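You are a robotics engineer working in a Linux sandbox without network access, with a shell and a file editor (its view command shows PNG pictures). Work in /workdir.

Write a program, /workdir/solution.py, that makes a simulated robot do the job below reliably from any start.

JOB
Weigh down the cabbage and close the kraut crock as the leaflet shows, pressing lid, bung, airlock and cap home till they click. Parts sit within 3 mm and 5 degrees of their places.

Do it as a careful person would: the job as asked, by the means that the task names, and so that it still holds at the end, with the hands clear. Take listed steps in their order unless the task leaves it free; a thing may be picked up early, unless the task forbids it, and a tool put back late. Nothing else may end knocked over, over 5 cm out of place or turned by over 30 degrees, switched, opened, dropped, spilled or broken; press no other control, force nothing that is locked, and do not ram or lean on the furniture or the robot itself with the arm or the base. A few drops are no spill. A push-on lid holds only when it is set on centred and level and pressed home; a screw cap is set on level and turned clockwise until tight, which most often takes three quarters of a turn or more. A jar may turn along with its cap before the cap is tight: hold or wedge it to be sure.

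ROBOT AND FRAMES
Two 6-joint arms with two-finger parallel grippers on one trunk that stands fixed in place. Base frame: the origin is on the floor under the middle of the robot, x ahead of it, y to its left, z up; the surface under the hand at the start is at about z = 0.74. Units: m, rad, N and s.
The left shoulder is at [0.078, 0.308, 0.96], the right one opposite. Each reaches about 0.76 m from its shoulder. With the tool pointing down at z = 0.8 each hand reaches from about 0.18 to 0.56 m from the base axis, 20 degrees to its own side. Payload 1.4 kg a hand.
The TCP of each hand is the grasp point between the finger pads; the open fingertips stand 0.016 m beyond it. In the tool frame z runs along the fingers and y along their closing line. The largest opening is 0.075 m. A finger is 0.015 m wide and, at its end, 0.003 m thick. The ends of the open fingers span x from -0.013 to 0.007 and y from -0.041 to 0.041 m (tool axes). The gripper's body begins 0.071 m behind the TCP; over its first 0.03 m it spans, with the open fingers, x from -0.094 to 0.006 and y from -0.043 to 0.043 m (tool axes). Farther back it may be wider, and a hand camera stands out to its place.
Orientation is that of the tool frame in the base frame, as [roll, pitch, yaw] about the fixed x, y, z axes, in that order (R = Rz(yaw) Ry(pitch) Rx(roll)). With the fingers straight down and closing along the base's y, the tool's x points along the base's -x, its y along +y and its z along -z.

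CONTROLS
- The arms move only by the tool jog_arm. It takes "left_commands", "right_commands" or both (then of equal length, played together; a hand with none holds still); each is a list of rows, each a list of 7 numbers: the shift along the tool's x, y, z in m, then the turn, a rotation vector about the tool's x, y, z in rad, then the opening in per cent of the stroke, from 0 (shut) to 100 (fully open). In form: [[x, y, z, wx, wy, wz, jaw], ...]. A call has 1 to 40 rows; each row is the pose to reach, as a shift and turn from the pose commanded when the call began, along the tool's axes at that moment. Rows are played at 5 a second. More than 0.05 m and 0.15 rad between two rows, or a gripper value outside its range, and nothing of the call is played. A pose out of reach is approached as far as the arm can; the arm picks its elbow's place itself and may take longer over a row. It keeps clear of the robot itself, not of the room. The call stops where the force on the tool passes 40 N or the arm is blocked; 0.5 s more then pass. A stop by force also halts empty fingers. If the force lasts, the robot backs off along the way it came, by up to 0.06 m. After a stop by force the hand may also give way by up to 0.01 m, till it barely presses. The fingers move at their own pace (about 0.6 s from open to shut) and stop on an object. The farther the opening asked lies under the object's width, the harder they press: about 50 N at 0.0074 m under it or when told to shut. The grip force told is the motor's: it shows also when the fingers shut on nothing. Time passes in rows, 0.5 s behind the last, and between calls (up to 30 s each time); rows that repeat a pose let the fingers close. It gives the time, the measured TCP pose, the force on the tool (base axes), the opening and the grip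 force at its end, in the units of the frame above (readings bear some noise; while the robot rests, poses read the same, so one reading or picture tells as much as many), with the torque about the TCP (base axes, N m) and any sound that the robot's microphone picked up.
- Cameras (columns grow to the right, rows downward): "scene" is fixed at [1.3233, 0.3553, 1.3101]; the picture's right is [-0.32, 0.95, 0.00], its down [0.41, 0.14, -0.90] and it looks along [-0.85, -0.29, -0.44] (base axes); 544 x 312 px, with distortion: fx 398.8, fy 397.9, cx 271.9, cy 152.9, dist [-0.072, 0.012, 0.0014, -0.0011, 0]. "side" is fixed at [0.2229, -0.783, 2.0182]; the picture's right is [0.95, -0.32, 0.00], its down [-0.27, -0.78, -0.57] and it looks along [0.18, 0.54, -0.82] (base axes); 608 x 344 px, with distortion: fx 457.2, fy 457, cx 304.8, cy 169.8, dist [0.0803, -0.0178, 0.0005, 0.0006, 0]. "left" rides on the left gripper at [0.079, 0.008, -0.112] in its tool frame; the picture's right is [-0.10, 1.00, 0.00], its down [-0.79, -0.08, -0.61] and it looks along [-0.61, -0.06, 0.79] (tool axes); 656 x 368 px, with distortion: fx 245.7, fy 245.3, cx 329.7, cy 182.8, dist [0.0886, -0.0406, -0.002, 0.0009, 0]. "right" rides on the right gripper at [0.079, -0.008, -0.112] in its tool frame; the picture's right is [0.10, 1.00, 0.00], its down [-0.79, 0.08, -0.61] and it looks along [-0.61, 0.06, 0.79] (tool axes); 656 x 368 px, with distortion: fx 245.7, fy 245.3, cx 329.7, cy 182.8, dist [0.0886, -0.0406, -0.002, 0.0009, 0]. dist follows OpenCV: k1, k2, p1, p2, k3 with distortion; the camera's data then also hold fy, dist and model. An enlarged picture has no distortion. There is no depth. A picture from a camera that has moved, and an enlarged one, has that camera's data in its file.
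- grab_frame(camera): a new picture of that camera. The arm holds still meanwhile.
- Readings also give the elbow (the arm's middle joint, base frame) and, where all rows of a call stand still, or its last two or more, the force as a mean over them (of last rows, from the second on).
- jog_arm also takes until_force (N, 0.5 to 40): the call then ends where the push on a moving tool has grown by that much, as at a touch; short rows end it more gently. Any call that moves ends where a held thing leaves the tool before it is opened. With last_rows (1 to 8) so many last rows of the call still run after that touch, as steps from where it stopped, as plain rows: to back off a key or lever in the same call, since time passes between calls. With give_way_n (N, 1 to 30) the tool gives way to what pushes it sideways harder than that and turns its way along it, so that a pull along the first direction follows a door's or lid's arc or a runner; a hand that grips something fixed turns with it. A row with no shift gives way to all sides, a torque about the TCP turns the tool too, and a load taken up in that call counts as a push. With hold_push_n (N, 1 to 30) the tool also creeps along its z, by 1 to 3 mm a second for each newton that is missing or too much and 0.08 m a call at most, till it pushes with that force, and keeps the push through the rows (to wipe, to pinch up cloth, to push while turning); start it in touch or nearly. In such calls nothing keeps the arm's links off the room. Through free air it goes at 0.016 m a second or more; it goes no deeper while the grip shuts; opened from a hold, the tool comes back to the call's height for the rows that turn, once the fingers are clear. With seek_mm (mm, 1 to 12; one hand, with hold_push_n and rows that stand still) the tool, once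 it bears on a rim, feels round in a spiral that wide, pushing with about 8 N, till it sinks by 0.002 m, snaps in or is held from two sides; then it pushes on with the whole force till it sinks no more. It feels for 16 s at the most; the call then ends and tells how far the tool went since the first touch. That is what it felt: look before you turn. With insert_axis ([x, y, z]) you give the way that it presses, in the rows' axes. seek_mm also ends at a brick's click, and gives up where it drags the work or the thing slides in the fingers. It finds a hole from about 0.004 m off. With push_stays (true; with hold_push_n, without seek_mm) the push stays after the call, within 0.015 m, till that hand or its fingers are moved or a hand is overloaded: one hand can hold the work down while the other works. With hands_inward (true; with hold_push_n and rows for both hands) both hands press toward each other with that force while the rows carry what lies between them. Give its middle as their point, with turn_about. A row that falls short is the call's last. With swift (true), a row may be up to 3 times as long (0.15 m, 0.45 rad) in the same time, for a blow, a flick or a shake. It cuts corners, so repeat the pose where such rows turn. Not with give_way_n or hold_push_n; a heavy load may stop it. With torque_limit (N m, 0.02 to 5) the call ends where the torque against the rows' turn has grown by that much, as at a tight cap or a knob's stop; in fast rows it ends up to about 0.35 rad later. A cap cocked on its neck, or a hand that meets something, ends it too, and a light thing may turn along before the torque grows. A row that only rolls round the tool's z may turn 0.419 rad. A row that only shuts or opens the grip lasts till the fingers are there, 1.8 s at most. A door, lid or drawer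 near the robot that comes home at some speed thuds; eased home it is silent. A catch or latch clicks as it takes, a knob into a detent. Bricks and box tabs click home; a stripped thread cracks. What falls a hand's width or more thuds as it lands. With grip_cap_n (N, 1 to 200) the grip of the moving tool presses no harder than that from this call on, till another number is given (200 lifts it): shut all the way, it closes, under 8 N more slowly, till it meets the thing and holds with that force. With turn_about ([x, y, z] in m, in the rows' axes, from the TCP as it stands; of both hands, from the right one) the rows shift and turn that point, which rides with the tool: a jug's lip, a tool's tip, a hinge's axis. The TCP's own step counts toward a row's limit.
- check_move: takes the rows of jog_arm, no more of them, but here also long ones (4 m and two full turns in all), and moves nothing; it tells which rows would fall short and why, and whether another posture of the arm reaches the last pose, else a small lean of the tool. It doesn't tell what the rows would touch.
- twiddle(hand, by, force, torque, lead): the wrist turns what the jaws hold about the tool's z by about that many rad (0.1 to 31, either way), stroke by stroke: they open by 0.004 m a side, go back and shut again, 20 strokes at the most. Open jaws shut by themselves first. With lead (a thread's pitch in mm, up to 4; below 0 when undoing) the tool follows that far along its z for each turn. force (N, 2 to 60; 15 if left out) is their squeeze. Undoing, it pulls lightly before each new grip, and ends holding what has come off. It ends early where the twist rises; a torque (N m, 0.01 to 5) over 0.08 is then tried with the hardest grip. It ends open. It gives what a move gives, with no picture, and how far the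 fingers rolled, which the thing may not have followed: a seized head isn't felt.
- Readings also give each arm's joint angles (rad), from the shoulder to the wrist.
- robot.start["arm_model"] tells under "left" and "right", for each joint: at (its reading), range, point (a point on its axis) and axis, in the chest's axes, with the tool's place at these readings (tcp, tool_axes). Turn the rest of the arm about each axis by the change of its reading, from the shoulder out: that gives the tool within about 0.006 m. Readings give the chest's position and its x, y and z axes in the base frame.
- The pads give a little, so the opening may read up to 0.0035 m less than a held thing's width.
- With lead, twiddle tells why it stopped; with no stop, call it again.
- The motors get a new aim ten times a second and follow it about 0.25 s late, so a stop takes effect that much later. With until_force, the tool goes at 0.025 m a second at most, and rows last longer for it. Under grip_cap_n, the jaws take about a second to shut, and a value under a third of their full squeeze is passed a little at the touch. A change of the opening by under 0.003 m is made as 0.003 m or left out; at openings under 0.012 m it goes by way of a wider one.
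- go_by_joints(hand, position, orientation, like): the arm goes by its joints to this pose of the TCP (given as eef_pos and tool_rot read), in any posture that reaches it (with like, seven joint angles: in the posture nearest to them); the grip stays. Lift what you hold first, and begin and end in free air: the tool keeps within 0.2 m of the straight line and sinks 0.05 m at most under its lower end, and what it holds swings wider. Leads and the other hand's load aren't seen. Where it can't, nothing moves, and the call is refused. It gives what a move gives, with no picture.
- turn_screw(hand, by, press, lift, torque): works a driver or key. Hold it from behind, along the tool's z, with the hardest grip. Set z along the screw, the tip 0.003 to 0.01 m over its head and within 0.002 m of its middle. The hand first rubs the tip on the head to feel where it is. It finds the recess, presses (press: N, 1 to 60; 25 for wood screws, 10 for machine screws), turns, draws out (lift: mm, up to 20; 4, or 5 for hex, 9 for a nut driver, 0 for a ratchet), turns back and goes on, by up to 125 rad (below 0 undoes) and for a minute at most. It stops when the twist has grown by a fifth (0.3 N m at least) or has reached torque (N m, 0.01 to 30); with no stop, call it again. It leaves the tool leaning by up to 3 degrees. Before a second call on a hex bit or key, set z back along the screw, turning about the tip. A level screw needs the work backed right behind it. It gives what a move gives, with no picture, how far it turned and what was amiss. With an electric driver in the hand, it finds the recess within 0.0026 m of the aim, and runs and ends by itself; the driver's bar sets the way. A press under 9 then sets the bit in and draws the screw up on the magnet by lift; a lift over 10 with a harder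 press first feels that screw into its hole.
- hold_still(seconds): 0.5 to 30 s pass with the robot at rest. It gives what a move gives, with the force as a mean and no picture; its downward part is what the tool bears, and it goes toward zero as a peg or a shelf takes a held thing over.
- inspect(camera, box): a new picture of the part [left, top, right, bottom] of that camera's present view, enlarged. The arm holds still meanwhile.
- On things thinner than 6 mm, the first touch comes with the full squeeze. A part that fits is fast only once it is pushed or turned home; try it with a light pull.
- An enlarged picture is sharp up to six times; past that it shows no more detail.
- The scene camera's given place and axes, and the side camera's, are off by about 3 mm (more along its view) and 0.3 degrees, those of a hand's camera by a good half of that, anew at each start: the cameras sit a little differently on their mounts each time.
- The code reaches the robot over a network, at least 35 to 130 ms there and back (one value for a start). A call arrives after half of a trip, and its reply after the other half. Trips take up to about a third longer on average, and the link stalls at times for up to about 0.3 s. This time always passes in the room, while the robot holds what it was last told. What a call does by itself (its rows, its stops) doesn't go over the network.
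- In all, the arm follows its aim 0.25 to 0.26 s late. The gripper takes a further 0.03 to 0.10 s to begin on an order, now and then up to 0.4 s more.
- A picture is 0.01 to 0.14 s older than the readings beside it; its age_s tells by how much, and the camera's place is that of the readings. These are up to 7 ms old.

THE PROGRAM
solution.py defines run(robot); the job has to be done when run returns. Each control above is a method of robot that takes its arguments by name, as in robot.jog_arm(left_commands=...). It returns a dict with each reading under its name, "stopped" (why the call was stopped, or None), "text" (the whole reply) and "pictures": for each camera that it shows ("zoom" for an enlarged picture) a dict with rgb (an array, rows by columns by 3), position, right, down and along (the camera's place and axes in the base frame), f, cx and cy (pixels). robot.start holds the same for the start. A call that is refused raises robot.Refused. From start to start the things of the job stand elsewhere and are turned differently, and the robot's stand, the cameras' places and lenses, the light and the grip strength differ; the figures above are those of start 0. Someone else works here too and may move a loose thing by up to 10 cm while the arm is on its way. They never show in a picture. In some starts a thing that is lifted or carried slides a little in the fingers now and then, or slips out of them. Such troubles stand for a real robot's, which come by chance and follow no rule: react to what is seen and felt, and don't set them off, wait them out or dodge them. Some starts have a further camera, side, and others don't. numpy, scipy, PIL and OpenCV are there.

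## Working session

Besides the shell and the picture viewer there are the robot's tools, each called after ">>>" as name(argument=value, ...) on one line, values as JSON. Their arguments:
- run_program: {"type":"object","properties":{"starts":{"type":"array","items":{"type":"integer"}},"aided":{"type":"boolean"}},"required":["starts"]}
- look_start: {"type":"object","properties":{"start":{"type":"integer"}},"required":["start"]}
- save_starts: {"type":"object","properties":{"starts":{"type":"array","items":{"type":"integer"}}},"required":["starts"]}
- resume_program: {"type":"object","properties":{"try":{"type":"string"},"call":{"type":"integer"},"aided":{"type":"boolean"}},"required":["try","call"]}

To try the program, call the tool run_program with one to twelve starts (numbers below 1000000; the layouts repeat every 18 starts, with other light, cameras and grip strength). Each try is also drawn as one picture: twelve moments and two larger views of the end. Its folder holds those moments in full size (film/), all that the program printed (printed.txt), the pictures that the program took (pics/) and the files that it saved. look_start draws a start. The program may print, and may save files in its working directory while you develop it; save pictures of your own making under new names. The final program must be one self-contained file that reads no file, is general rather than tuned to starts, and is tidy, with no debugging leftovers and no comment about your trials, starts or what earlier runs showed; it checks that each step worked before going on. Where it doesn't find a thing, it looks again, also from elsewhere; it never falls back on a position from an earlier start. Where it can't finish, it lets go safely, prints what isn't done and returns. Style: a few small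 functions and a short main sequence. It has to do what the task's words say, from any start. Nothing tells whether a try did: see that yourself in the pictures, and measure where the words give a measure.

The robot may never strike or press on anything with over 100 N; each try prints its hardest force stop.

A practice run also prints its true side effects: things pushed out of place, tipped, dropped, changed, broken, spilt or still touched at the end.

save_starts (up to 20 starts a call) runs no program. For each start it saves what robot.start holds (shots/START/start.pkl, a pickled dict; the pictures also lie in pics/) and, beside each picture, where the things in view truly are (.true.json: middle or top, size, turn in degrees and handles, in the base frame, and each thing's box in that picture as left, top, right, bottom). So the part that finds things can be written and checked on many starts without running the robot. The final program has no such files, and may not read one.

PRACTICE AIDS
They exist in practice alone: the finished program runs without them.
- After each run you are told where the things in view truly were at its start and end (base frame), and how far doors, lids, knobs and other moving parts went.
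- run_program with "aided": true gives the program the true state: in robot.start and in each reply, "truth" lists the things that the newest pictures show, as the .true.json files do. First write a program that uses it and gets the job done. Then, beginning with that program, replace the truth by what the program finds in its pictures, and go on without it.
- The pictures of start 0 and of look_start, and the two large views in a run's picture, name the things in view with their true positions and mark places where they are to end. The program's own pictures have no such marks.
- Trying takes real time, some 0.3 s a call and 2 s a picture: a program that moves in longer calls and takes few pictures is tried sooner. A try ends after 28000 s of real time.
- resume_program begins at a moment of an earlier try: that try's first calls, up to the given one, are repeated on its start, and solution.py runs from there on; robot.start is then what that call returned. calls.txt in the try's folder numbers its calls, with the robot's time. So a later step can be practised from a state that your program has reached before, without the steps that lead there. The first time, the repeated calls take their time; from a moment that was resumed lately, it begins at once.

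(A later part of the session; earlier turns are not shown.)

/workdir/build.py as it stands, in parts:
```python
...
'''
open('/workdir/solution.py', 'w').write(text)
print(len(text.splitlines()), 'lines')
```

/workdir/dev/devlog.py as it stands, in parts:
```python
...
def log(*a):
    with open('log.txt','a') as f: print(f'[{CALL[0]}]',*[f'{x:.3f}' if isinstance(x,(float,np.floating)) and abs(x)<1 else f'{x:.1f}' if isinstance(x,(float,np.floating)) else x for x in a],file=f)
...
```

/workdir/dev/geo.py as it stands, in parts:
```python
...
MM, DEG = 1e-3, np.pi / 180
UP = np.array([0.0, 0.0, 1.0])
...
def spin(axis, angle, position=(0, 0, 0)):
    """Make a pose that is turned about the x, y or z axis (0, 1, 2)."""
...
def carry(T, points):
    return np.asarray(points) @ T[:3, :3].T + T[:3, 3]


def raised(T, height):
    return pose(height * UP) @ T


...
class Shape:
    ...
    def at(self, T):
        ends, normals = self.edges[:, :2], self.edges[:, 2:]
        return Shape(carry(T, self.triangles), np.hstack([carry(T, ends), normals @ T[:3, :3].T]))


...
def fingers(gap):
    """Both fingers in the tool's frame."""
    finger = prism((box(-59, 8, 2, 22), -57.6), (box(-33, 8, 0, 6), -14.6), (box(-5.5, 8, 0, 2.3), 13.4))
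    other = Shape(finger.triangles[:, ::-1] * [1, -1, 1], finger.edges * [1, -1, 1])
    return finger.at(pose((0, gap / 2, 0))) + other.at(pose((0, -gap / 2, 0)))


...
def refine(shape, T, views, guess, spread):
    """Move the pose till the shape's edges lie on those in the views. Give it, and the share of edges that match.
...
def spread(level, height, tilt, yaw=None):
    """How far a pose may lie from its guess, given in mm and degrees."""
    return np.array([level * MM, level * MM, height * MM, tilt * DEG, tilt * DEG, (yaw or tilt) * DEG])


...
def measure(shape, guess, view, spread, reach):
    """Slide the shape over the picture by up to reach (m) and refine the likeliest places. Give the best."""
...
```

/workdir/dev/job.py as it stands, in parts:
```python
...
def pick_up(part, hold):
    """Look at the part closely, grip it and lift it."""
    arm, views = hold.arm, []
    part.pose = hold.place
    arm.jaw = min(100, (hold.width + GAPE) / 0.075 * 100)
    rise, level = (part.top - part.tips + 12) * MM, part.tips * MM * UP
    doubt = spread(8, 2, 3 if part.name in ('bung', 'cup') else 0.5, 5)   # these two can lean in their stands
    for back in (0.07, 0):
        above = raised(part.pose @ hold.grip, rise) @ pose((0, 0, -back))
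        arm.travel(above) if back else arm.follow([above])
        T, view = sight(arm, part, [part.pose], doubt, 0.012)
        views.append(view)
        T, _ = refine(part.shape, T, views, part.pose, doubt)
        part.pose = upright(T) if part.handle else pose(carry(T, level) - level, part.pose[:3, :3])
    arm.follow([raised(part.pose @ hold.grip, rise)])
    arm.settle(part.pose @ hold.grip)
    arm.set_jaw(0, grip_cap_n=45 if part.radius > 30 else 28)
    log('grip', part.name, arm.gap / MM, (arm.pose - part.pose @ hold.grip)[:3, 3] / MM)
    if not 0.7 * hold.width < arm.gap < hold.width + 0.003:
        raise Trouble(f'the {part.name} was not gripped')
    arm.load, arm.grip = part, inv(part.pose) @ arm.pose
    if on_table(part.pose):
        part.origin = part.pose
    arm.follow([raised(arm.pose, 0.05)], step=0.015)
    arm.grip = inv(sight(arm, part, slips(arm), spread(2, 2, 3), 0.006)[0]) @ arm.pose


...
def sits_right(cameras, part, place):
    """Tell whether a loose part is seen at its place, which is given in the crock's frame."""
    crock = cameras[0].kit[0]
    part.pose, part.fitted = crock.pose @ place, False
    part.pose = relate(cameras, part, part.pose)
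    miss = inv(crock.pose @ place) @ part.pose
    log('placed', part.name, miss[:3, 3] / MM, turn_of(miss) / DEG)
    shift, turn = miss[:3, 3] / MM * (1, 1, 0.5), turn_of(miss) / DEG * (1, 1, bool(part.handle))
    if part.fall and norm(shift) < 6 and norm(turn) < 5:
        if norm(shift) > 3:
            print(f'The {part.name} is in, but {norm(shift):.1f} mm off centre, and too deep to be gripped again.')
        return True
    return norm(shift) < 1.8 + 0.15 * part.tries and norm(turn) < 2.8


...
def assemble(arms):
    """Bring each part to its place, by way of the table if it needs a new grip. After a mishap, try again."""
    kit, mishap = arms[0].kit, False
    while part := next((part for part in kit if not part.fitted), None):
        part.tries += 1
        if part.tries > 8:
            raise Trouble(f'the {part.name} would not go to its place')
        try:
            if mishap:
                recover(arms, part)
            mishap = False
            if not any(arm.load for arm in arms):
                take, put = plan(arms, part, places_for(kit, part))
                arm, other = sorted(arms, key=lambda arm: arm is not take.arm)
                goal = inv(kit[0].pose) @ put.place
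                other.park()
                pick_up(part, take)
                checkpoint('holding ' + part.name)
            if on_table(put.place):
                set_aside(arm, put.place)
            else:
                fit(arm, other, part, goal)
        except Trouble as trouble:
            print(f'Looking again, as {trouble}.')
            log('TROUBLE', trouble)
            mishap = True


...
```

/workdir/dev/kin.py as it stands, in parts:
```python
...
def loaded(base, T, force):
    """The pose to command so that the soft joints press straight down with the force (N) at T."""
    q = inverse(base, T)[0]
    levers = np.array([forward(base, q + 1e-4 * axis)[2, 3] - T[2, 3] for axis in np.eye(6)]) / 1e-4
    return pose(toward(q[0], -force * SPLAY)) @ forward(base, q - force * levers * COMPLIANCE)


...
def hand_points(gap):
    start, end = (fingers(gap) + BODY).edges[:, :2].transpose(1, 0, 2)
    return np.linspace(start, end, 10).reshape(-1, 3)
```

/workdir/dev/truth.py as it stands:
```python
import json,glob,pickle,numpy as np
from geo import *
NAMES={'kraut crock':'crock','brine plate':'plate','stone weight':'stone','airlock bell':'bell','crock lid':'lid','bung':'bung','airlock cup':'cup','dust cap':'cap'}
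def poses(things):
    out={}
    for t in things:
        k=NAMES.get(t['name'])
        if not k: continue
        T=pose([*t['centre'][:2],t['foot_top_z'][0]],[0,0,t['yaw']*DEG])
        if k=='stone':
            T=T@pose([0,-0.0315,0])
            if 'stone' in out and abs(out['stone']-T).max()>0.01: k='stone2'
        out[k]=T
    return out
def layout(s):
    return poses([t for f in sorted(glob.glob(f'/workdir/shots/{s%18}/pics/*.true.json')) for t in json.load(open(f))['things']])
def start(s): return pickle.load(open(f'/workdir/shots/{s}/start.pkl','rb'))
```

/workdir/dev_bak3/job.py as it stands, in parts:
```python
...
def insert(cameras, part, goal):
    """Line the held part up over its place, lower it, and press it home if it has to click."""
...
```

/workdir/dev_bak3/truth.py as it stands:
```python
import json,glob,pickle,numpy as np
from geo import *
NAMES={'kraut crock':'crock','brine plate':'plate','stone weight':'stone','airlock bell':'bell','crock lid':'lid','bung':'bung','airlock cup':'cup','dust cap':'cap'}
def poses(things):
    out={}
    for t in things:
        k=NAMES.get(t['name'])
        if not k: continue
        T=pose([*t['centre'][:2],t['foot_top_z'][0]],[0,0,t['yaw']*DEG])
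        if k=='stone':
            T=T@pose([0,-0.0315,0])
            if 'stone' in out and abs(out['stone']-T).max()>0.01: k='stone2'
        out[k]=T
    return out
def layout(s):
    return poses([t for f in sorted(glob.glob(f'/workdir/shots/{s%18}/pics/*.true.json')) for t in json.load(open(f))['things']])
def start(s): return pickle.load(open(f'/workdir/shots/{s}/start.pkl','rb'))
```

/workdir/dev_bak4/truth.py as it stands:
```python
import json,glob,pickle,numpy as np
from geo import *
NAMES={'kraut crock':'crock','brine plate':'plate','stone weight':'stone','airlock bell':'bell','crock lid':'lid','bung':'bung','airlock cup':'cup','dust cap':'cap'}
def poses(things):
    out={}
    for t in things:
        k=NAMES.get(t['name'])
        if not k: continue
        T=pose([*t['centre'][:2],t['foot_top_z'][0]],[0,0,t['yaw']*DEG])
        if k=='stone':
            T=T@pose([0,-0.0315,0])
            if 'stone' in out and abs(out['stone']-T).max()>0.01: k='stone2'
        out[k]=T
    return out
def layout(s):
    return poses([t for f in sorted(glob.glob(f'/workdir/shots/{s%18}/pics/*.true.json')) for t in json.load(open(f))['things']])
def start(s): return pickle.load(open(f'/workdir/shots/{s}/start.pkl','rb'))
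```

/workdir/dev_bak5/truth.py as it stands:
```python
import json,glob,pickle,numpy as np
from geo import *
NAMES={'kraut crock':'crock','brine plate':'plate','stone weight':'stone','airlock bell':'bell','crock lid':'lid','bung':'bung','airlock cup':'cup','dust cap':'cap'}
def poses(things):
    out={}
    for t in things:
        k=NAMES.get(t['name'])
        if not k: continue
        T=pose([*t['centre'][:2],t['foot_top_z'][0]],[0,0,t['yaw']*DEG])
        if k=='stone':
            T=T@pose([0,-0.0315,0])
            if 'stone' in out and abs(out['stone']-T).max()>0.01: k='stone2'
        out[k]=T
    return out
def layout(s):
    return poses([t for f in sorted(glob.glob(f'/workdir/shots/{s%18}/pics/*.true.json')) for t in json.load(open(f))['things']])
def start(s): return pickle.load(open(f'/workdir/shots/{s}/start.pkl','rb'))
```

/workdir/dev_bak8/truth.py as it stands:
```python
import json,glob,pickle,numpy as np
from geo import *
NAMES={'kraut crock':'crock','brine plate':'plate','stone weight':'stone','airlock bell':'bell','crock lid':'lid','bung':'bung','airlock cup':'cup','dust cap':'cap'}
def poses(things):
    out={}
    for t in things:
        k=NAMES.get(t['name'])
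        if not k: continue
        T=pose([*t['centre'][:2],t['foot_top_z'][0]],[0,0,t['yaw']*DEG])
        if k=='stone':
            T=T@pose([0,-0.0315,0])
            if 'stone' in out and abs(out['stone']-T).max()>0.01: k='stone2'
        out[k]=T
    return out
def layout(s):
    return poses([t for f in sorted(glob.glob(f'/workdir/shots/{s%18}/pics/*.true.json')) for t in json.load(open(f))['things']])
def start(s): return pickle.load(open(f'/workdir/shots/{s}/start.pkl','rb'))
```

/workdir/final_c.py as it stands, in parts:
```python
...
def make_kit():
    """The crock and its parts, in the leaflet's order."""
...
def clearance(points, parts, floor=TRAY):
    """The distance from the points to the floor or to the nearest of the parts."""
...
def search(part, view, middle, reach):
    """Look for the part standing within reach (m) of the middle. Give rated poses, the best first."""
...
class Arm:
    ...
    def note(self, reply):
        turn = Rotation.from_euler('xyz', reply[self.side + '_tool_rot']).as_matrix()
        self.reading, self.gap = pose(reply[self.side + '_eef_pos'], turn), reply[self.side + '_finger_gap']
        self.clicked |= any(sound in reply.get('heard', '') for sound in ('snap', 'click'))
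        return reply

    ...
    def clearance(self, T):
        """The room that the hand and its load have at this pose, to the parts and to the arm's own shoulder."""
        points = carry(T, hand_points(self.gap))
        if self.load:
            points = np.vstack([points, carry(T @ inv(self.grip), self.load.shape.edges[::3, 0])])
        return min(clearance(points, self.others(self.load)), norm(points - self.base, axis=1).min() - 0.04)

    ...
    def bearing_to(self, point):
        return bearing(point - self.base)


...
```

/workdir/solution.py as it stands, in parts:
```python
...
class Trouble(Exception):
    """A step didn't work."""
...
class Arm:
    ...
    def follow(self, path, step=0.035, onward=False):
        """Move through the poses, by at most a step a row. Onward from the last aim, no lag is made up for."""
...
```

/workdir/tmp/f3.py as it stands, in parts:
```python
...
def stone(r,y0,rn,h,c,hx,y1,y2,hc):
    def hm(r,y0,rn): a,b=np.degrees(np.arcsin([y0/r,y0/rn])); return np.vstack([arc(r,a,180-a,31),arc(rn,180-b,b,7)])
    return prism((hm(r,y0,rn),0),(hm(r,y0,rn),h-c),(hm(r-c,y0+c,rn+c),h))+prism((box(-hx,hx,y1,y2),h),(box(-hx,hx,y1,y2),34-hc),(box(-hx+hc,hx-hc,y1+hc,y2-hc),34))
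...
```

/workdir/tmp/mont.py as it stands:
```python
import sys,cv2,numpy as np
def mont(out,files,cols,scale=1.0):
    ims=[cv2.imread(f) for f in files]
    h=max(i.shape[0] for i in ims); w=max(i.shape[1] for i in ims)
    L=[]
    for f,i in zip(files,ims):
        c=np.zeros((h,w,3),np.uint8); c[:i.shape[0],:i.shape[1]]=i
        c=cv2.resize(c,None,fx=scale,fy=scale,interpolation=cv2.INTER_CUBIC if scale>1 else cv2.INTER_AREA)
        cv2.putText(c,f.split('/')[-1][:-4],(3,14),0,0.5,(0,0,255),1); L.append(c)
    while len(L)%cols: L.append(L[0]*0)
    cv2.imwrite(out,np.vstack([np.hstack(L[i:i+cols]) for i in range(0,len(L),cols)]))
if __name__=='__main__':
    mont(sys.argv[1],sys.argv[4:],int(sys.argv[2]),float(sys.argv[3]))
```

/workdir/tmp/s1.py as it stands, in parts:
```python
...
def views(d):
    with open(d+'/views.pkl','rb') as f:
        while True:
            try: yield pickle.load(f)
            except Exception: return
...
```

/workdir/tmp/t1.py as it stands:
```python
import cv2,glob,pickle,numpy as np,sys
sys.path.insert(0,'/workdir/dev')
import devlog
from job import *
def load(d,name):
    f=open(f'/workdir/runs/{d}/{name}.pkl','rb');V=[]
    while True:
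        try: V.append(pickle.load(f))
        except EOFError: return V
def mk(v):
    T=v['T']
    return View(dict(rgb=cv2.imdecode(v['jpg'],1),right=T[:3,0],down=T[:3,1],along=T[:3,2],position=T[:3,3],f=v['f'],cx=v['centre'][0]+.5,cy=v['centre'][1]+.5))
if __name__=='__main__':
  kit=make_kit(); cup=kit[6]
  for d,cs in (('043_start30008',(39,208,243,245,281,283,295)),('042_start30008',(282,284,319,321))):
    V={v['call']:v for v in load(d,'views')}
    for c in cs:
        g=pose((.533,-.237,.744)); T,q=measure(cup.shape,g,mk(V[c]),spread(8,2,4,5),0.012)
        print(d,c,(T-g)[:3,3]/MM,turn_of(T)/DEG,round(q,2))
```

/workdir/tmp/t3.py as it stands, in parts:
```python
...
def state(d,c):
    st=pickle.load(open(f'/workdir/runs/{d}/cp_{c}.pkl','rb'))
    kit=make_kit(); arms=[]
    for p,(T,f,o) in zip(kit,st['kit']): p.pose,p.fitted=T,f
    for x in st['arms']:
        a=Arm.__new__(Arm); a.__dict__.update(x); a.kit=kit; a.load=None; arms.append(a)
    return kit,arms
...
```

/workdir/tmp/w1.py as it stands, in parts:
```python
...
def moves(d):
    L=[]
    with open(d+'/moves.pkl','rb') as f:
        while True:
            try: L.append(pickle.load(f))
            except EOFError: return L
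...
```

```bash
cd /workdir && sed -n '/plan plate/,/plan lid/p' runs/046_start40030/log.txt | grep -vE "socket|sight|settle| part " | cut -c1-130; grep -h "placed plate" runs/046_*/log.txt; cat tmp/l7.py
```

```text
[39] plan plate left 45.0 0.016 5.6 [567.   45.7 845. ]
[47] grip plate 15.0 [0.4 0.  0.2]
[49] checkpoint holding plate
[51]  miss [-1.4 -2.8 17.6] [-0.3  0.2 -0.2]
[53]  miss [-0.1 -0.1  1.2] [ 0.2 -0.2 -0.4]
[54]  lower 31.2 [ 0.6 -0.3  0.4]
[55]  lower 27.2 [ 0.8  0.5 -1.5]
[56]  lower 23.2 [-0.1 -0.7 -0.3]
[57]  lower 19.2 [-0.2 -0.6 -0.3]
[58]  lower 15.2 [0.5 0.4 0.8]
[59]  lower 11.2 [-0.5  0.2 -0.2]
[60]  lower 7.2 [ 0.5  0.2 -0.4]
[61]  lower 3.2 [ 0.3 -0.   0.2]
[62]  miss [0.4 1.2 3.1] [-0.3 -0.   0. ]
[64]  miss [-0.6  1.7  0.2] [0.1 0.  0.1]
[66]  miss [-0.8 -0.1  0. ] [ 0.1  0.  -0.1]
[67]  lower 18.0 [ 0.6 -0.2 -0. ]
[68]  lower 14.0 [-0.1 -0.6 -0.2]
[69]  lower 10.0 [0.5 0.2 0.3]
[70]  lower 6.0 [-0.2  0.  -0.3]
[71]  lower 2.0 [-0.1  0.1  0.1]
[72]  miss [-0.  -0.8  2.2] [ 0.1  0.3 -0.1]
[75]  miss [-0.2 -1.5 -0.7] [-0.  -0.2 -0.1]
[77]  miss [ 0.2 -0.8  0.1] [ 0.  -0.2 -0.1]
[81] placed plate [ 1.  -0.7 -0. ] [ 0.1  0.  -0.1]
[81] checkpoint fitted plate
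[81] plan stone left 45.0 0.040 7.4 [566.9  44.7 850. ]
[89] grip stone 39.5 [ 0.4 -0.1 -0.2]
[91] checkpoint holding stone
[93]  miss [ 0.5 -6.4 -4. ] [ 0.1  0.4 -0.1]
[95]  miss [ 1.7 -0.3  1.8] [ 0.6 -0.2 -0.6]
[97]  miss [1.  0.6 1.1] [-0.2  0.2  0. ]
[98]  lower 31.1 [-1.2  1.3 -3.7]
[99]  lower 27.1 [ 0.2 -0.1  0.8]
[100]  lower 23.1 [-0.6  0.   2. ]
[101]  lower 19.1 [ 0.3 -0.8  3.6]
[102]  lower 15.1 [ 0.  -0.3  2.2]
[103]  lower 11.1 [-0.  -1.3  3.5]
[104]  lower 7.1 [ 0.5 -1.3  3.2]
[105]  lower 3.1 [ 0.8 -1.2  4.1]
[106]  miss [-0.   1.7  7.2] [ 0.4 -0.3 -0.2]
[111]  miss [-0.9 -0.3 -1.2] [0.  0.1 0.3]
[112]  lower 16.8 [0.3 0.1 2.5]
[113]  lower 12.8 [ 0.6 -0.1  3.3]
[114]  lower 8.8 [-0.3  0.6  2.5]
[115]  lower 4.8 [0.9 0.5 2.4]
[116]  miss [-1.3  3.2  7.5] [ 0.3 -0.4 -0.8]
[118]  miss [-1.3 -0.9 -1.1] [-0.6  0.5 -0.3]
[121]  miss [ 0.5 -0.3 -0.2] [-0.1  0.1  0.1]
[125] placed stone [ 2.  -1.2 -0.1] [-0.8  0.8  2.5]
[125] checkpoint fitted stone
[125] plan stone left 50.0 0.040 6.8 [568.2  47.6 849.6]
[132] grip stone 39.4 [-0.3  0.9 -0.2]
[134] checkpoint holding stone
[136]  miss [ 2.2 -0.9  0.7] [ 4.3 -0.   0.5]
[138]  miss [0.3 1.4 0.7] [ 0.5  0.  -0.1]
[139]  lower 30.7 [ 0.2  0.8 -0.3]
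[140]  lower 26.7 [-0.6  0.7  0.4]
[141]  lower 22.7 [-1.1 -0.1  0.1]
[142]  lower 18.7 [ 0.6 -0.5  0.6]
[143]  lower 14.7 [-0.3  0.  -1.1]
[144]  lower 10.7 [ 1.  -0.   1.3]
[145]  lower 6.7 [-0.2  0.  -0.6]
[146]  lower 2.7 [ 0.3  0.1 -0.4]
[147]  miss [-0.2  0.5  1.5] [-0.2 -0.1  0.2]
[148]  lower 19.5 [-0.  -0.1 -0.7]
[149]  lower 15.5 [-0.3 -0.8  0. ]
[150]  lower 11.5 [0.  0.6 1. ]
[151]  lower 7.5 [-0.7 -0.2  0.3]
[152]  lower 3.5 [ 0.6 -0.4  0.5]
[153]  miss [-1.3  2.4  4.3] [ 0.7 -0.2 -2. ]
[157]  miss [-0.9 -0.1 -0.3] [-1.1 -0.   0.2]
[159]  miss [-1.  -0.3 -1.2] [-0.4 -0.1  0. ]
[162]  miss [ 0.5 -0.3  0.4] [ 0.7 -0.  -0.2]
[166] placed stone [ 1.7  0.4 -0.1] [-0.9  0.7  2.8]
[166] checkpoint fitted stone
[166] plan stone left 50.0 0.040 6.8 [568.3  47.5 849.7]
[174] grip stone 39.7 [-0.2 -0.3 -1.1]
[176] checkpoint holding stone
[178]  miss [-0.5 -3.9  4.2] [ 0.2 -0.1 -0.5]
[180]  miss [ 0.2  0.9 -0.2] [-0.1  0.1 -0.1]
[181]  lower 29.8 [-1.7  0.  -2.8]
[182]  lower 25.8 [-0.  -0.5  2.3]
[183]  lower 21.8 [ 0.6 -0.5  2.7]
[184]  lower 17.8 [ 0.2 -0.7  3.4]
[185]  lower 13.8 [ 1.1 -1.2  2.9]
[186]  lower 9.8 [ 0.9 -1.   3.1]
[187]  lower 5.8 [ 1.5 -1.2  2.6]
[188]  lower 1.8 [ 1.2 -0.1  2.7]
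[189]  miss [0.2 1.7 4.9] [ 0.1 -0.2  0.3]
[191]  miss [-0.8 -0.  -2.3] [ 0.6 -0.1 -0.6]
[194]  miss [-0.7  1.2  1.5] [-0.4 -0.1  1.1]
[197]  miss [ 0.1 -0.5 -1.4] [ 0.2 -0.1 -0.5]
[198]  lower 16.6 [ 0.9 -0.5  3.3]
[199]  lower 12.6 [ 0.5 -1.1  2.2]
[200]  lower 8.6 [ 0.2 -0.   2.8]
[201]  lower 4.6 [-0.   0.1  2.8]
[202]  miss [0.2 2.4 8.2] [ 0.9  0.  -0.1]
[206]  miss [ 0.5 -0.1 -1. ] [0.1 0.1 0.2]
[210] placed stone [ 0.9 -1.2 -0.1] [-0.9  0.4  1.1]
[210] checkpoint fitted stone
[210] plan stone left 30.0 0.040 7.1 [568.3  47.3 849.6]
[218] grip stone 39.4 [ 0.  -0.7 -0.3]
[220] checkpoint holding stone
[222]  miss [ 1.1  1.7 -0. ] [ 1.1  0.3 -0.6]
[224]  miss [ 1.7 -0.9 -1.6] [ 0.2  0.  -0.3]
[226]  miss [ 0.4 -0.6  0.4] [ 0.  -0.2  0.2]
[227]  lower 30.4 [-0.7  0.8  0.2]
[228]  lower 26.4 [-0.6 -0.4  0.6]
[229]  lower 22.4 [ 0.3 -0.   1.1]
[230]  lower 18.4 [ 0.1 -0.8 -0.3]
[231]  lower 14.4 [-0.8 -0.3 -1.3]
[232]  lower 10.4 [-0.1  1.2  1. ]
[233]  lower 6.4 [ 0.4 -1.1  1. ]
[234]  lower 2.4 [ 1.  -0.4  0.6]
[235]  miss [-2.3  0.4  4.7] [-0.4  0.3  0.1]
[237]  miss [-1.   0.5 -0.2] [-0.2 -0.  -0.1]
[238]  lower 17.8 [-0.4  0.4  0.1]
[239]  lower 13.8 [ 0.6 -0.1  0.3]
[240]  lower 9.8 [-0.1  1.  -1.8]
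[241]  lower 5.8 [ 0.6 -0.1 -0.1]
[242]  lower 1.8 [ 0.2 -0.4  1.5]
[243]  miss [0.7 1.  3. ] [0.  0.1 0. ]
[245]  miss [ 0.6 -0.2 -0.1] [ 0.2  0.  -0. ]
[249] placed stone [ 1.2  1.2 -0. ] [ 0.2 -0.4  0.7]
[250] placed stone [ 1.1 -1.3 -0. ] [-0.8  0.6  1.1]
[250] checkpoint fitted stone
[250] plan lid right 45.0 0.042 6.5 [568.1  47.3 891.9]
[79] placed plate [1.1 0.  0. ] [-0.  -0.2  0. ]
[88] placed plate [ 1.2  0.5 -0. ] [-0.  -0.  -0.1]
[76] placed plate [-0.2 -0.9 -0. ] [-0.   0.  -0.2]
[82] placed plate [ 1.3  0.3 -0. ] [-0.1 -0.   0. ]
[93] placed plate [-0.4 -0.8 -0. ] [ 0.1 -0.1 -0.1]
[87] placed plate [-0.6  0.9 -0. ] [ 0.1 -0.1 -0. ]
[78] placed plate [0.9 0.3 0. ] [-0.  -0.1  0. ]
[95] placed plate [-0.1  0.2  0. ] [ 0.1 -0.   0. ]
[80] placed plate [-0.2 -0.8  0. ] [ 0.2 -0.1  0. ]
[81] placed plate [ 1.  -0.7 -0. ] [ 0.1  0.  -0.1]
# measure plate and stones in a final run's look from above
import sys,glob,json,numpy as np,cv2
sys.path.insert(0,'/workdir/dev'); sys.path.insert(0,'/workdir/tmp')
from parts import *
import truth,util
np.set_printoptions(precision=1,suppress=True,linewidth=200,sign=' ',floatmode='fixed')
kit=make_kit(); crock,plate,stone=[k.shape for k in kit[:3]]
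def one(d):
    s=int(d.split('start')[1]); C=truth.layout(s)['crock']; top=carry(C,.13*UP); F=[]
    J=sorted(glob.glob(d+'/pics/*_zoom.json')); last=999
    for a,b in zip(J,J[1:]):
        if int(a[-13:-10])>100 and norm(np.subtract(*[json.load(open(x))['position'] for x in(a,b)]))>.15 and int(b[-13:-10])-int(a[-13:-10])==1: last=int(a[-13:-10]); break
    for f in sorted(glob.glob(d+'/pics/*_zoom.json')):
        p=json.load(open(f)); e=np.array(p['position'])-top
        if .2<norm(e)<.33 and e[2]/norm(e)>.52 and len(F)<99 and int(f[-13:-10])<last: F.append(f[:-5])
    if not F: return f"{s} none"
    view=View(util.load(F[-1]))
    T,q=max((measure(crock,view.T@spin(2,r*DEG)@inv(view.T)@C,view,spread(30,30,4),.04) for r in(0,-4,4)),key=lambda x:x[1])
    for _ in range(2): T,q=refine(crock,T,[view],T,spread(10,10,3))
    view.T=C@inv(T)@view.T
    view.blockers=[crock.at(C)]; out=f'{s} {F[-1][-8:-5]} q{q:.2f}'; S=[]
    for k in(0,np.pi):
        G=raised(C,.109)@spin(2,k); T,q=measure(stone,G,view,spread(3,.3,.3,3),.005); S.append(stone.at(T))
        out+=f' | stone {(inv(G)@T)[:2,3]/MM} q{q:.2f}'
    view.blockers+=S
    T,q=measure(plate,raised(C,.105),view,spread(3,.3,.3),.005)
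    return out+f' | plate {(T-C)[:2,3]/MM} q{q:.2f}'
if __name__=='__main__':
    from multiprocessing import Pool
    with Pool(2) as p:
        for o in p.map(one,sorted(sum([glob.glob('/workdir/runs/'+a+'*') for a in sys.argv[1:]],[]))): print(o)
```

```bash
cd /workdir && cat > tmp/t4.py <<'E'
import sys; sys.path.insert(0,'/workdir/tmp')
from t1 import *
import re,os
kit=make_kit(); crock,plate,stone=[k.shape for k in kit[:3]]
def one(d):
    d=os.path.basename(d)
    if not os.path.exists(f'/workdir/runs/{d}/views.pkl'): return None
    L=open(f'/workdir/runs/{d}/log.txt').read()
    calls=[int(c) for c in re.findall(r'\[(\d+)\] placed (?:plate|stone)',L)]
    V={v['call']:v for v in load(d,'views') if 'crock' in v['info']}
    out=d
    for c in calls:
        if c-1 in calls: continue
        view=mk(V[c]); C=V[c]['info']['crock']
        T,q=refine(crock,C,[view],C,spread(3,3,1)); view.T=C@inv(T)@view.T
        view.blockers=[crock.at(C)]
        if V[c]['info']['name']=='stone': view.blockers+=[stone.at(V[c]['info']['T'])]
        T,q=measure(plate,raised(C,.105),view,spread(3,.3,.3),.005)
        out+=f' | {c} {(T-C)[:2,3]/MM}'
    return out
if __name__=='__main__':
    from multiprocessing import Pool
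    with Pool(4) as p:
        for o in p.map(one,sys.argv[1:]):
            if o: print(o)
E
python3 tmp/t4.py runs/04[0236]_* runs/039*; python3 -c "
import sys; sys.path.insert(0,'dev')
import truth; print(truth.layout(16)['crock'][:3,3], truth.layout(5)['crock'][:3,3])"; grep -h -A12 'brine plate' shots/16/pics/000_scene.true.json | tr -d ' \n' | cut -c1-400
```

```text
040_start20016 | 92 [ 0.5 -0.2] | 141 [ 0.4 -0. ] | 191 [ 0.4 -0.2]
040_start20022 | 77 [-0.7 -1.2] | 131 [-0.5 -1.1] | 181 [ 0.4 -1.5] | 232 [ 0.2 -1.6] | 280 [ 0.5 -1.3]
040_start20030 | 91 [-0.8 -0.1] | 146 [-1.3  0.2] | 197 [-1.   0.1] | 258 [-1.3  0.3]
040_start20033 | 124 [0.1 1.1] | 188 [-0.1  1.2] | 250 [2.4 2.4]
040_start87 | 80 [0.8 0.7] | 116 [0.7 0.8] | 158 [0.8 0.8]
040_start89 | 131 [0.6 0.3] | 198 [0.5 0.4] | 263 [0.3 0.1]
042_start30008 | 80 [ 0.4 -0.9] | 160 [ 0.2 -0.8] | 206 [ 0.3 -0.7] | 248 [ 0.3 -0.8]
042_start30013 | 84 [-0.1  1.1] | 123 [-0.4  0.9] | 163 [-0.9  0.2]
042_start30020 | 97 [0.7 0.5] | 145 [0.6 0.8] | 186 [0.7 0.6]
043_start30008 | 105 [ 1.4 -1. ] | 145 [ 1.3 -0.9] | 185 [ 1.2 -0.9]
043_start30011 | 85 [-0.6 -0.2] | 125 [-0.6 -0.1] | 186 [-1.  0.]
043_start30017 | 84 [ 0.6 -0.4] | 146 [ 0.7 -0.4] | 236 [ 0.6 -0.5]
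046_start40014 | 79 [ 0.9 -0.4] | 118 [ 0.7 -0.5] | 162 [ 0.5 -0.4]
046_start40015 | 88 [ 1.1 -0.2] | 139 [ 1.2 -0.2] | 204 [ 1.2 -0.1]
046_start40016 | 76 [-0.7 -0.7] | 118 [-0.7 -0.6] | 161 [-0.9 -0.6]
046_start40019 | 82 [ 1.2 -0.4] | 125 [ 1.3 -0.3] | 190 [ 1.  -0.6]
046_start40023 | 93 [-0.7 -0.5] | 132 [-0.8 -0.5] | 173 [-0.9 -0.5]
046_start40024 | 87 [-0.1  1.1] | 129 [-0.2  1.1] | 172 [-0.4  1.1]
046_start40025 | 78 [0.9 0. ] | 116 [1.  0.1] | 186 [ 0.9 -0.1]
046_start40026 | 95 [-0.   0.3] | 138 [-0.1  0.4] | 179 [-0.4  0.3]
046_start40029 | 80 [-0.5 -0.7] | 118 [-0.7 -0.5] | 164 [-0.7 -0.7]
046_start40030 | 81 [ 0.5 -1. ] | 125 [ 0.6 -1.1] | 166 [-2.8 -0. ] | 210 [-2.8 -0. ] | 249 [ 3.  -2.5]
039_start20005 | 88 [0.1 0.1] | 182 [-0.3 -1.1] | 225 [-0.6 -2. ]
039_start20016 | 94 [ 0.1 -0.2] | 134 [-0.  -0.8] | 177 [-0.4 -0.8] | 217 [-0.6 -0.9]
039_start20022 | 80 [ 0.5 -1.2] | 118 [ 0.3 -0.8] | 229 [ 0.7 -0.8] | 270 [0. 0.]
039_start20030 | 93 [0.6 0.3] | 137 [ 0.5 -1.2] | 185 [ 0.4 -1.2] | 232 [ 1.2 -1.8] | 285 [0. 0.]
039_start20033 | 94 [0.7 0.6] | 132 [-0.6  0.9] | 198 [-0.9  1.1] | 265 [-1.2  0.8] | 315 [-1.6  1.3] | 360 [-2.6  0.5] | 412 [-2.7  0.8] | 451 [-3.   0.8] | 501 [-3.   0.6]
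039_start87 | 85 [1.  0.7] | 140 [0.4 1. ] | 232 [0.5 1.2] | 281 [0.5 1.1]
039_start89 | 111 [2.1 0.4] | 148 [0.9 0.3] | 218 [0.8 0.6] | 283 [1.7 0.7]
039_start92 | 91 [0.5 0.1] | 144 [-0.  -0.8] | 215 [-0.1 -0.8] | 259 [-0.4 -0.9]
[0.56  0.047 0.74 ] [ 0.542 -0.011  0.74 ]
{"time_s":0.0,"things":[{"name":"krautcrock","centre":[0.56,0.047,0.82],"size":[0.152,0.152,0.16],"yaw":-103.0,"tilt":0,"foot_top_z":[0.74,0.9],"box":[245,126,300,195]},{"name":"brineplate","centre":[0.675,0.265,0.762],"size":[0.126,0.126,0.036],"yaw":-90.0,"tilt":0,"foot_top_z":[0.744,0.78]},{"name":"stoneweight","centre":[0.52,0.351,0.761],"size":[0.122,0.06,0.034],"yaw":0.0,"tilt":0,"foot_top_z
```

```bash
cd /workdir && cat > tmp/t5.py <<'E'
import sys; sys.path.insert(0,'/workdir/tmp')
from t1 import *
import re,os
kit=make_kit(); crock,plate,stone=[k.shape for k in kit[:3]]
d,a,b=sys.argv[1],int(sys.argv[2]),int(sys.argv[3])
for v in load(d,'views'):
    if 'crock' in v['info'] and a<=v['call']<=b:
        view=mk(v); C=v['info']['crock']
        view.blockers=[fingers(v['info']['gap']).at(v['info']['hand']),stone.at(v['info']['T'])]
        T,q=refine(crock,C,[view],C,spread(3,3,1)); view.T=C@inv(T)@view.T
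        view.blockers+=[crock.at(C)]
        T,q=measure(plate,raised(C,.105),view,spread(3,.3,.3),.005)
        print(v['call'],'plate',(T-C)[:2,3]/MM,round(q,2),'stone',(v['info']['T']-raised(C,.109))[:3,3]/MM)
E
python3 tmp/t5.py 046_start40030 100 250; python3 tmp/t5.py 042_start30013 120 165
```

```text
106 plate [ 0.6 -1. ] 0.66 stone [ 3.8 -0.8 30.2]
111 plate [ 0.3 -1. ] 0.7 stone [ 2.1  0.4 21.8]
116 plate [ 0.4 -1. ] 0.84 stone [3.7 0.4 9.5]
118 plate [0. 0.] 0.0 stone [-0.3  1.4  0.9]
121 plate [0. 0.] 0.0 stone [-0.2 -0.5  1.8]
125 plate [ 0.6 -1.2] 0.73 stone [-1.7 -1.7 -0.1]
136 plate [-2.8 -0.3] 0.91 stone [ 0.8 -2.5 56.7]
138 plate [-2.8 -0.3] 0.86 stone [ 3.4 -1.1 56.7]
147 plate [-2.9 -0.1] 0.63 stone [ 2.7 -0.5 24.5]
153 plate [0. 0.] 0.0 stone [3.  0.7 6.3]
157 plate [0. 0.] 0.0 stone [0.4 0.8 1.7]
159 plate [0. 0.] 0.0 stone [0.5 0.8 0.9]
162 plate [0. 0.] 0.0 stone [-0.1 -0.5  2.4]
166 plate [-2.8 -0. ] 0.67 stone [ 0.  -1.7 -0.1]
178 plate [-2.8 -0.2] 0.88 stone [-1.6  0.9 60.2]
180 plate [-2.7 -0.2] 0.87 stone [ 2.9 -0.9 55.8]
189 plate [-2.7 -0.1] 0.65 stone [ 3.8 -1.1 27.9]
191 plate [-2.4 -0.2] 0.66 stone [ 2.3  0.3 20.7]
194 plate [-2.6 -0.2] 0.6 stone [ 3.5 -0.1 24.5]
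197 plate [-2.5 -0.1] 0.57 stone [ 1.7 -0.5 21.6]
202 plate [0. 0.] 0.0 stone [ 2.5 -0.8 10.2]
206 plate [0. 0.] 0.0 stone [ 0.1 -0.5  1. ]
210 plate [-2.8 -0. ] 0.74 stone [-1.3 -0.6 -0.1]
222 plate [0. 0.] 0.0 stone [-3.6  1.9 56. ]
224 plate [-1.8  0.5] 0.23 stone [-0.9  2.  54.4]
226 plate [-2.4 -1.5] 0.22 stone [-1.5  0.8 56.4]
235 plate [0. 0.] 0.0 stone [-3.1 -1.7 27.7]
237 plate [0. 0.] 0.0 stone [-2.9 -0.3 22.8]
243 plate [-2.6 -0.1] 0.61 stone [-2.1  1.1  3.1]
245 plate [-2.5 -0.1] 0.54 stone [-0.1  0.7  2. ]
249 plate [ 3.  -2.6] 0.24 stone [-0.9  1.5 -0. ]
250 plate [-2.8  0. ] 0.49 stone [-1.5 -0.8 -0. ]
123 plate [-0.4  0.9] 0.72 stone [ 0.   0.5 -0.1]
135 plate [-0.6  0.5] 0.55 stone [-1.1 -0.9 58.2]
137 plate [-0.7  0.3] 0.54 stone [ 1.1 -2.1 57. ]
146 plate [-0.6 -0.1] 0.44 stone [ 0.5 -2.9 25.1]
148 plate [-0.6 -0.1] 0.46 stone [-0.2 -2.4 23.3]
154 plate [-0.6  0.3] 0.36 stone [-0.2 -1.9  3.5]
157 plate [-0.6  2.2] 0.36 stone [-1.   0.1  1.8]
159 plate [-0.5  2.2] 0.33 stone [-0.5 -0.3  1.8]
163 plate [-0.9  0.2] 0.31 stone [-0.3  1.4 -0. ]
164 plate [-0.2  0.2] 0.37 stone [-0.1  0.4 -0. ]
```

```bash
cd /workdir && sed -n '/^\[125\] plan/,/^\[136\]  miss/p' runs/046_start40030/log.txt | cut -c1-150; cat > tmp/t6.py <<'E'
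import sys; sys.path.insert(0,'/workdir/tmp')
from t3 import *
d,c0,c1,i=sys.argv[1],*map(int,sys.argv[2:5])
kit,arms=state(d,c0); a=arms[i]
for c,k,kw,o in load(d,'moves'):
    if c0<c<=c1:
        a.note(o); print(c,(a.pose-kit[0].pose)[:3,3]/MM,round(a.gap/MM,1),o[a.side+'_contact_force'],np.array(o[a.side+'_tool_rot'])/DEG, round(clearance(carry(a.pose,hand_points(a.gap)),kit[:1])/MM,1))
E
python3 tmp/t6.py 046_start40030 125 135 0;  python3 tmp/t6.py 046_start40030 166 177 0; python3 tmp/mont.py tmp/m.png 2 1.0 runs/046_start40030/v12[5-9]_* runs/046_start40030/v13[0-4]_*
```

```text
[125] plan stone left 50.0 0.040 6.8 [568.2  47.6 849.6]
[127] sight stone [-0.1 -2.3  0.2] [-0.2 -0.1  0.1] 0.599 0.120
[129] sight stone [ 0.8  2.9 -0.3] [-0.   0.2 -1.3] 0.724 0.076
[131]  settle 0 [-0.5  0.8  0.7]
[132] grip stone 39.4 [-0.3  0.9 -0.2]
[134] sight stone [0.7 1.4 0.5] [-0.2  0.6 -1.6] 0.672 0.110
[134] checkpoint holding stone
[136]  socket left [-0.2  0.7  1. ] [-0.   0.1 -0. ] 0.816
[136]  part [ 2.  -0.7 -4.5] [-0.9 -4.2  0.6] 0.742
[136]  miss [ 2.2 -0.9  0.7] [ 4.3 -0.   0.5]
126 [-26.1   0.5 216.5] 64.3 [1.1, -1.0, 0.1] [176.4  47.6 166.3] 41.1
128 [ 24.9  -7.4 171.9] 64.3 [-1.2, 1.1, 0.3] [177.6  48.8 168.3] 11.4
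130 [ 25.2  -9.1 171.9] 64.3 [-1.9, 0.9, -0.1] [178.2  48.7 168.2] 10.0
131 [ 24.9  -8.  147.8] 64.3 [0.6, -0.6, 1.1] [178.3  48.6 168.2] 10.8
132 [ 25.1  -7.9 146.9] 39.4 [0.0, 0.5, -0.3] [177.8  48.6 167.6] 10.6
133 [ 21.3  -6.  187.5] 39.4 [-0.5, -0.9, -2.5] [177.1  46.9 167.1] 23.0
135 [ 25.3  -7.3 208.4] 39.4 [0.0, -0.4, -2.4] [177.8  49.3 166.3] 33.7
167 [-24.5   1.9 214.4] 64.3 [1.2, -0.2, 0.4] [176.6  47.1 166.7] 39.0
169 [ 26.7  -8.4 172.6] 64.3 [-2.5, 1.1, -0.4] [177.6  49.  168.3] 9.6
171 [ 27.5  -7.7 172.3] 64.3 [-1.4, -0.7, 0.1] [178.2  48.9 168.8] 9.6
172 [ 25.4  -7.8 148.2] 64.3 [-0.4, -0.4, 0.1] [178.1  48.9 169.1] 10.5
173 [ 26.6  -7.6 146.5] 64.3 [1.1, -0.5, 0.4] [177.6  48.6 168.8] 9.2
174 [ 26.2  -8.1 146. ] 39.7 [-2.3, 0.2, 0.4] [177.6  48.6 168.7] 9.5
175 [ 23.1  -6.3 188. ] 39.7 [0.4, 0.1, -3.7] [176.8  46.9 168. ] 22.0
177 [ 24.3  -4.6 207. ] 39.7 [0.8, 0.9, -1.8] [177.5  49.1 166.8] 32.1
```

View /workdir/tmp/m.png

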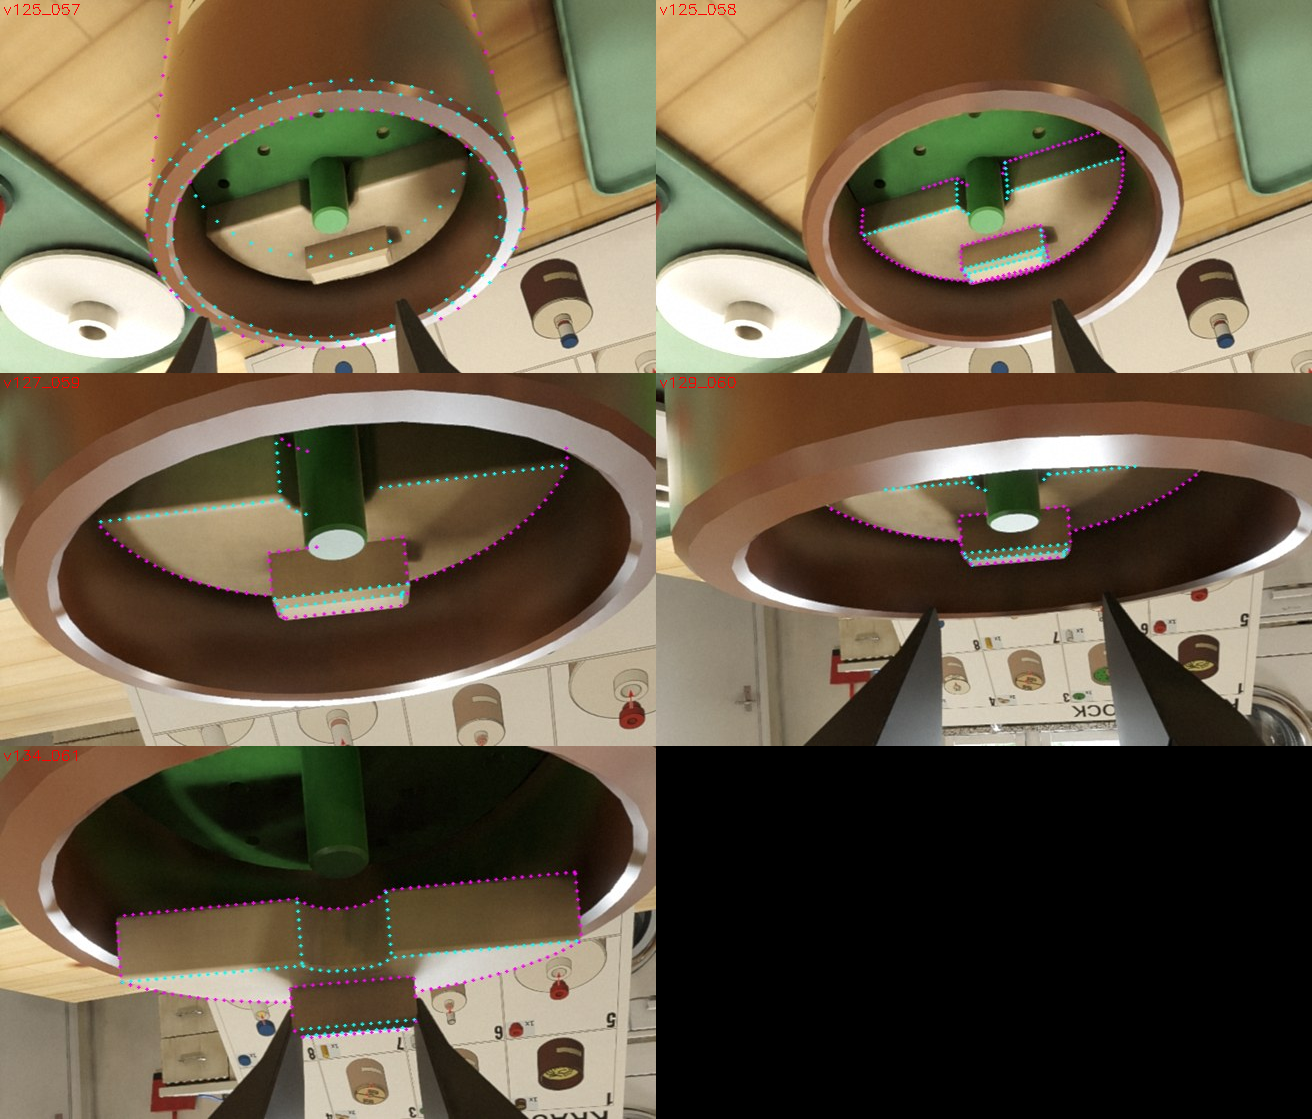

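```bash
cd /workdir && cat > tmp/t7.py <<'E'
import sys; sys.path.insert(0,'/workdir/tmp')
from t3 import *
R={}
for d in sys.argv[1:]:
    d=os.path.basename(d)
    if not os.path.exists(f'/workdir/runs/{d}/moves.pkl'): continue
    L=open(f'/workdir/runs/{d}/log.txt').read()
    m=re.search(r'\[(\d+)\] checkpoint surveyed',L)
    if not m: continue
    kit,arms=state(d,m[1]); M={c:(kw,o) for c,k,kw,o in load(d,'moves')}
    for c,name in re.findall(r'\[(\d+)\] grip (\w+)',L):
        c=int(c)
        if c+1 not in M or M[c+1][1]['stopped']: continue
        a=arms['right_commands' in M[c][0]]; a.note(M[c][1]); A=a.pose; a.note(M[c+1][1]); B=a.pose
        Z=spin(2,-a.bearing_to(A[:3,3]))[:3,:3]
        R.setdefault(name+('' if A[2,3]<.84 else ' in'),[]).append(np.r_[Z@((B-A)[:3,3]-.05*UP),Z@(loaded(a.base,A,-2)-A)[:3,3]]/MM)
for k,v in R.items(): v=np.array(v); print(k,len(v),'mean',v.mean(0),'sd',v.std(0)[:3])
print(np.array(R.get('stone in')))
E
python3 tmp/t7.py runs/04[0236]_* runs/03[689]*
```

```text
plate 46 mean [-1.4 -0.1 -3.1  7.1  0.1  7.1] sd [0.9 0.8 1.3]
stone 111 mean [-1.7 -0.1 -3.3  2.6  0.1  2.9] sd [1.9 0.7 1.3]
lid 46 mean [-3.8  0.1 -5.6  6.8 -0.4  6.9] sd [0.9 0.7 1. ]
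lid in 2 mean [-4.7 -0.2 -7.1  7.2  0.  10.2] sd [0.5 0.  0.3]
bung 43 mean [-0.7  0.3 -1.7  7.6 -0.   7.5] sd [0.7 0.6 1. ]
cup 41 mean [-0.8 -0.1 -1.7  7.5 -0.   7.3] sd [0.7 0.6 0.8]
bell 43 mean [-0.5  0.1 -1.3  7.5 -0.   8.1] sd [0.8 0.8 0.7]
cap 50 mean [-0.5  0.  -1.8  7.3  0.   6.7] sd [0.8 0.8 1. ]
stone in 31 mean [-3.3 -0.2 -5.8  5.7  0.3  6.8] sd [1.2 0.8 2.7]
plate in 16 mean [-1.1 -0.2 -3.   6.7 -0.   7.2] sd [0.6 0.7 1. ]
bung in 1 mean [ 0.2  0.8  0.8  6.1 -0.   6.7] sd [0. 0. 0.]
cap in 2 mean [ 0.8  0.  -1.4  6.5 -0.  11.2] sd [0.5 0.2 0.2]
[[ -2.5  -0.6  -1.9   4.6   1.1   5.1]
 [ -3.7  -0.3  -4.3   4.6   1.1   5.1]
 [ -4.5   1.   -8.8   7.1   0.1   9.5]
 [ -1.8  -0.4  -3.8   4.2   1.4   5.5]
 [ -4.2   0.   -9.4   7.    0.3   8.8]
 [ -3.5   0.2  -8.    7.    0.3   8.7]
 [ -4.    1.8  -8.7   7.1   0.2   8.9]
 [ -3.4  -0.2  -5.5   6.4   0.2   6.7]
 [ -1.7  -0.9  -6.1   6.6   0.4   7.6]
 [ -2.2  -1.5  -3.4   6.2   0.3   6.8]
 [ -3.9  -1.2  -6.7   6.5  -0.    6.8]
 [ -5.2  -0.2  -7.5   6.7  -0.4   9.5]
 [ -3.6   0.8  -6.2   7.1   0.2   9.5]
 [ -5.1   0.8 -10.5   6.9  -0.3   9.8]
 [ -3.4  -1.1  -1.4   5.4   0.9   6.5]
 [ -1.   -1.9  -4.7   4.2   1.4   4.8]
 [ -3.5   0.9  -8.3   6.   -0.7   7.5]
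 [ -2.2  -1.   -4.2   4.1   1.3   4.4]
 [ -4.3   0.4  -6.3   6.   -0.7   7.4]
 [ -2.1  -0.4  -2.3   4.    1.3   4.3]
 [ -3.6   0.3  -7.    5.2   0.6   5.1]
 [ -2.7  -1.5  -2.9   4.7  -0.4   4.2]
 [ -0.5  -0.2  -1.2   1.3   0.2   1.4]
 [ -3.   -1.1  -2.5   4.7   1.1   5.2]
 [ -3.4   0.4  -8.2   7.1   0.2   9.4]
 [ -4.8   0.5  -9.    7.1  -0.3   8.7]
 [ -5.3   0.   -6.4   7.1  -0.2   8.7]
 [ -4.5   0.   -7.9   7.1  -0.2   8.7]
 [ -4.3  -0.6  -8.9   7.1  -0.2   8.7]
 [ -2.3   0.   -2.3   4.2  -0.2   3.7]
 [ -2.5   0.2  -4.    4.3  -0.1   3.8]]
```

```bash
cd /workdir && python3 - <<'E'
p='dev/job.py'; s=open(p).read()
old="    arm.follow([raised(arm.pose, 0.05)], step=0.015)\n    arm.grip"
new="    braced = loaded(arm.base, arm.pose, -1.5 * bool(part.handle))         # else the sagging wrist drags a stone along\n    arm.follow([braced, raised(braced, 0.05)], step=0.015)\n    arm.grip"
assert old in s; open(p,'w').write(s.replace(old,new))
E
python3 build.py dev && python3 - <<'E'
s=open('/workdir/solution.py').read()
s=s.replace("    return norm(shift) < 1.8 + 0.15","    if part.handle and part.tries < 2: return False\n    return norm(shift) < 1.8 + 0.15")
s=s.replace("        part.tries += 1\n","        part.tries += 1\n        if part.name == 'lid': raise Trouble('test ends')\n")
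open('/workdir/solution.py','w').write(s)
E
```

```text
1221 lines
```

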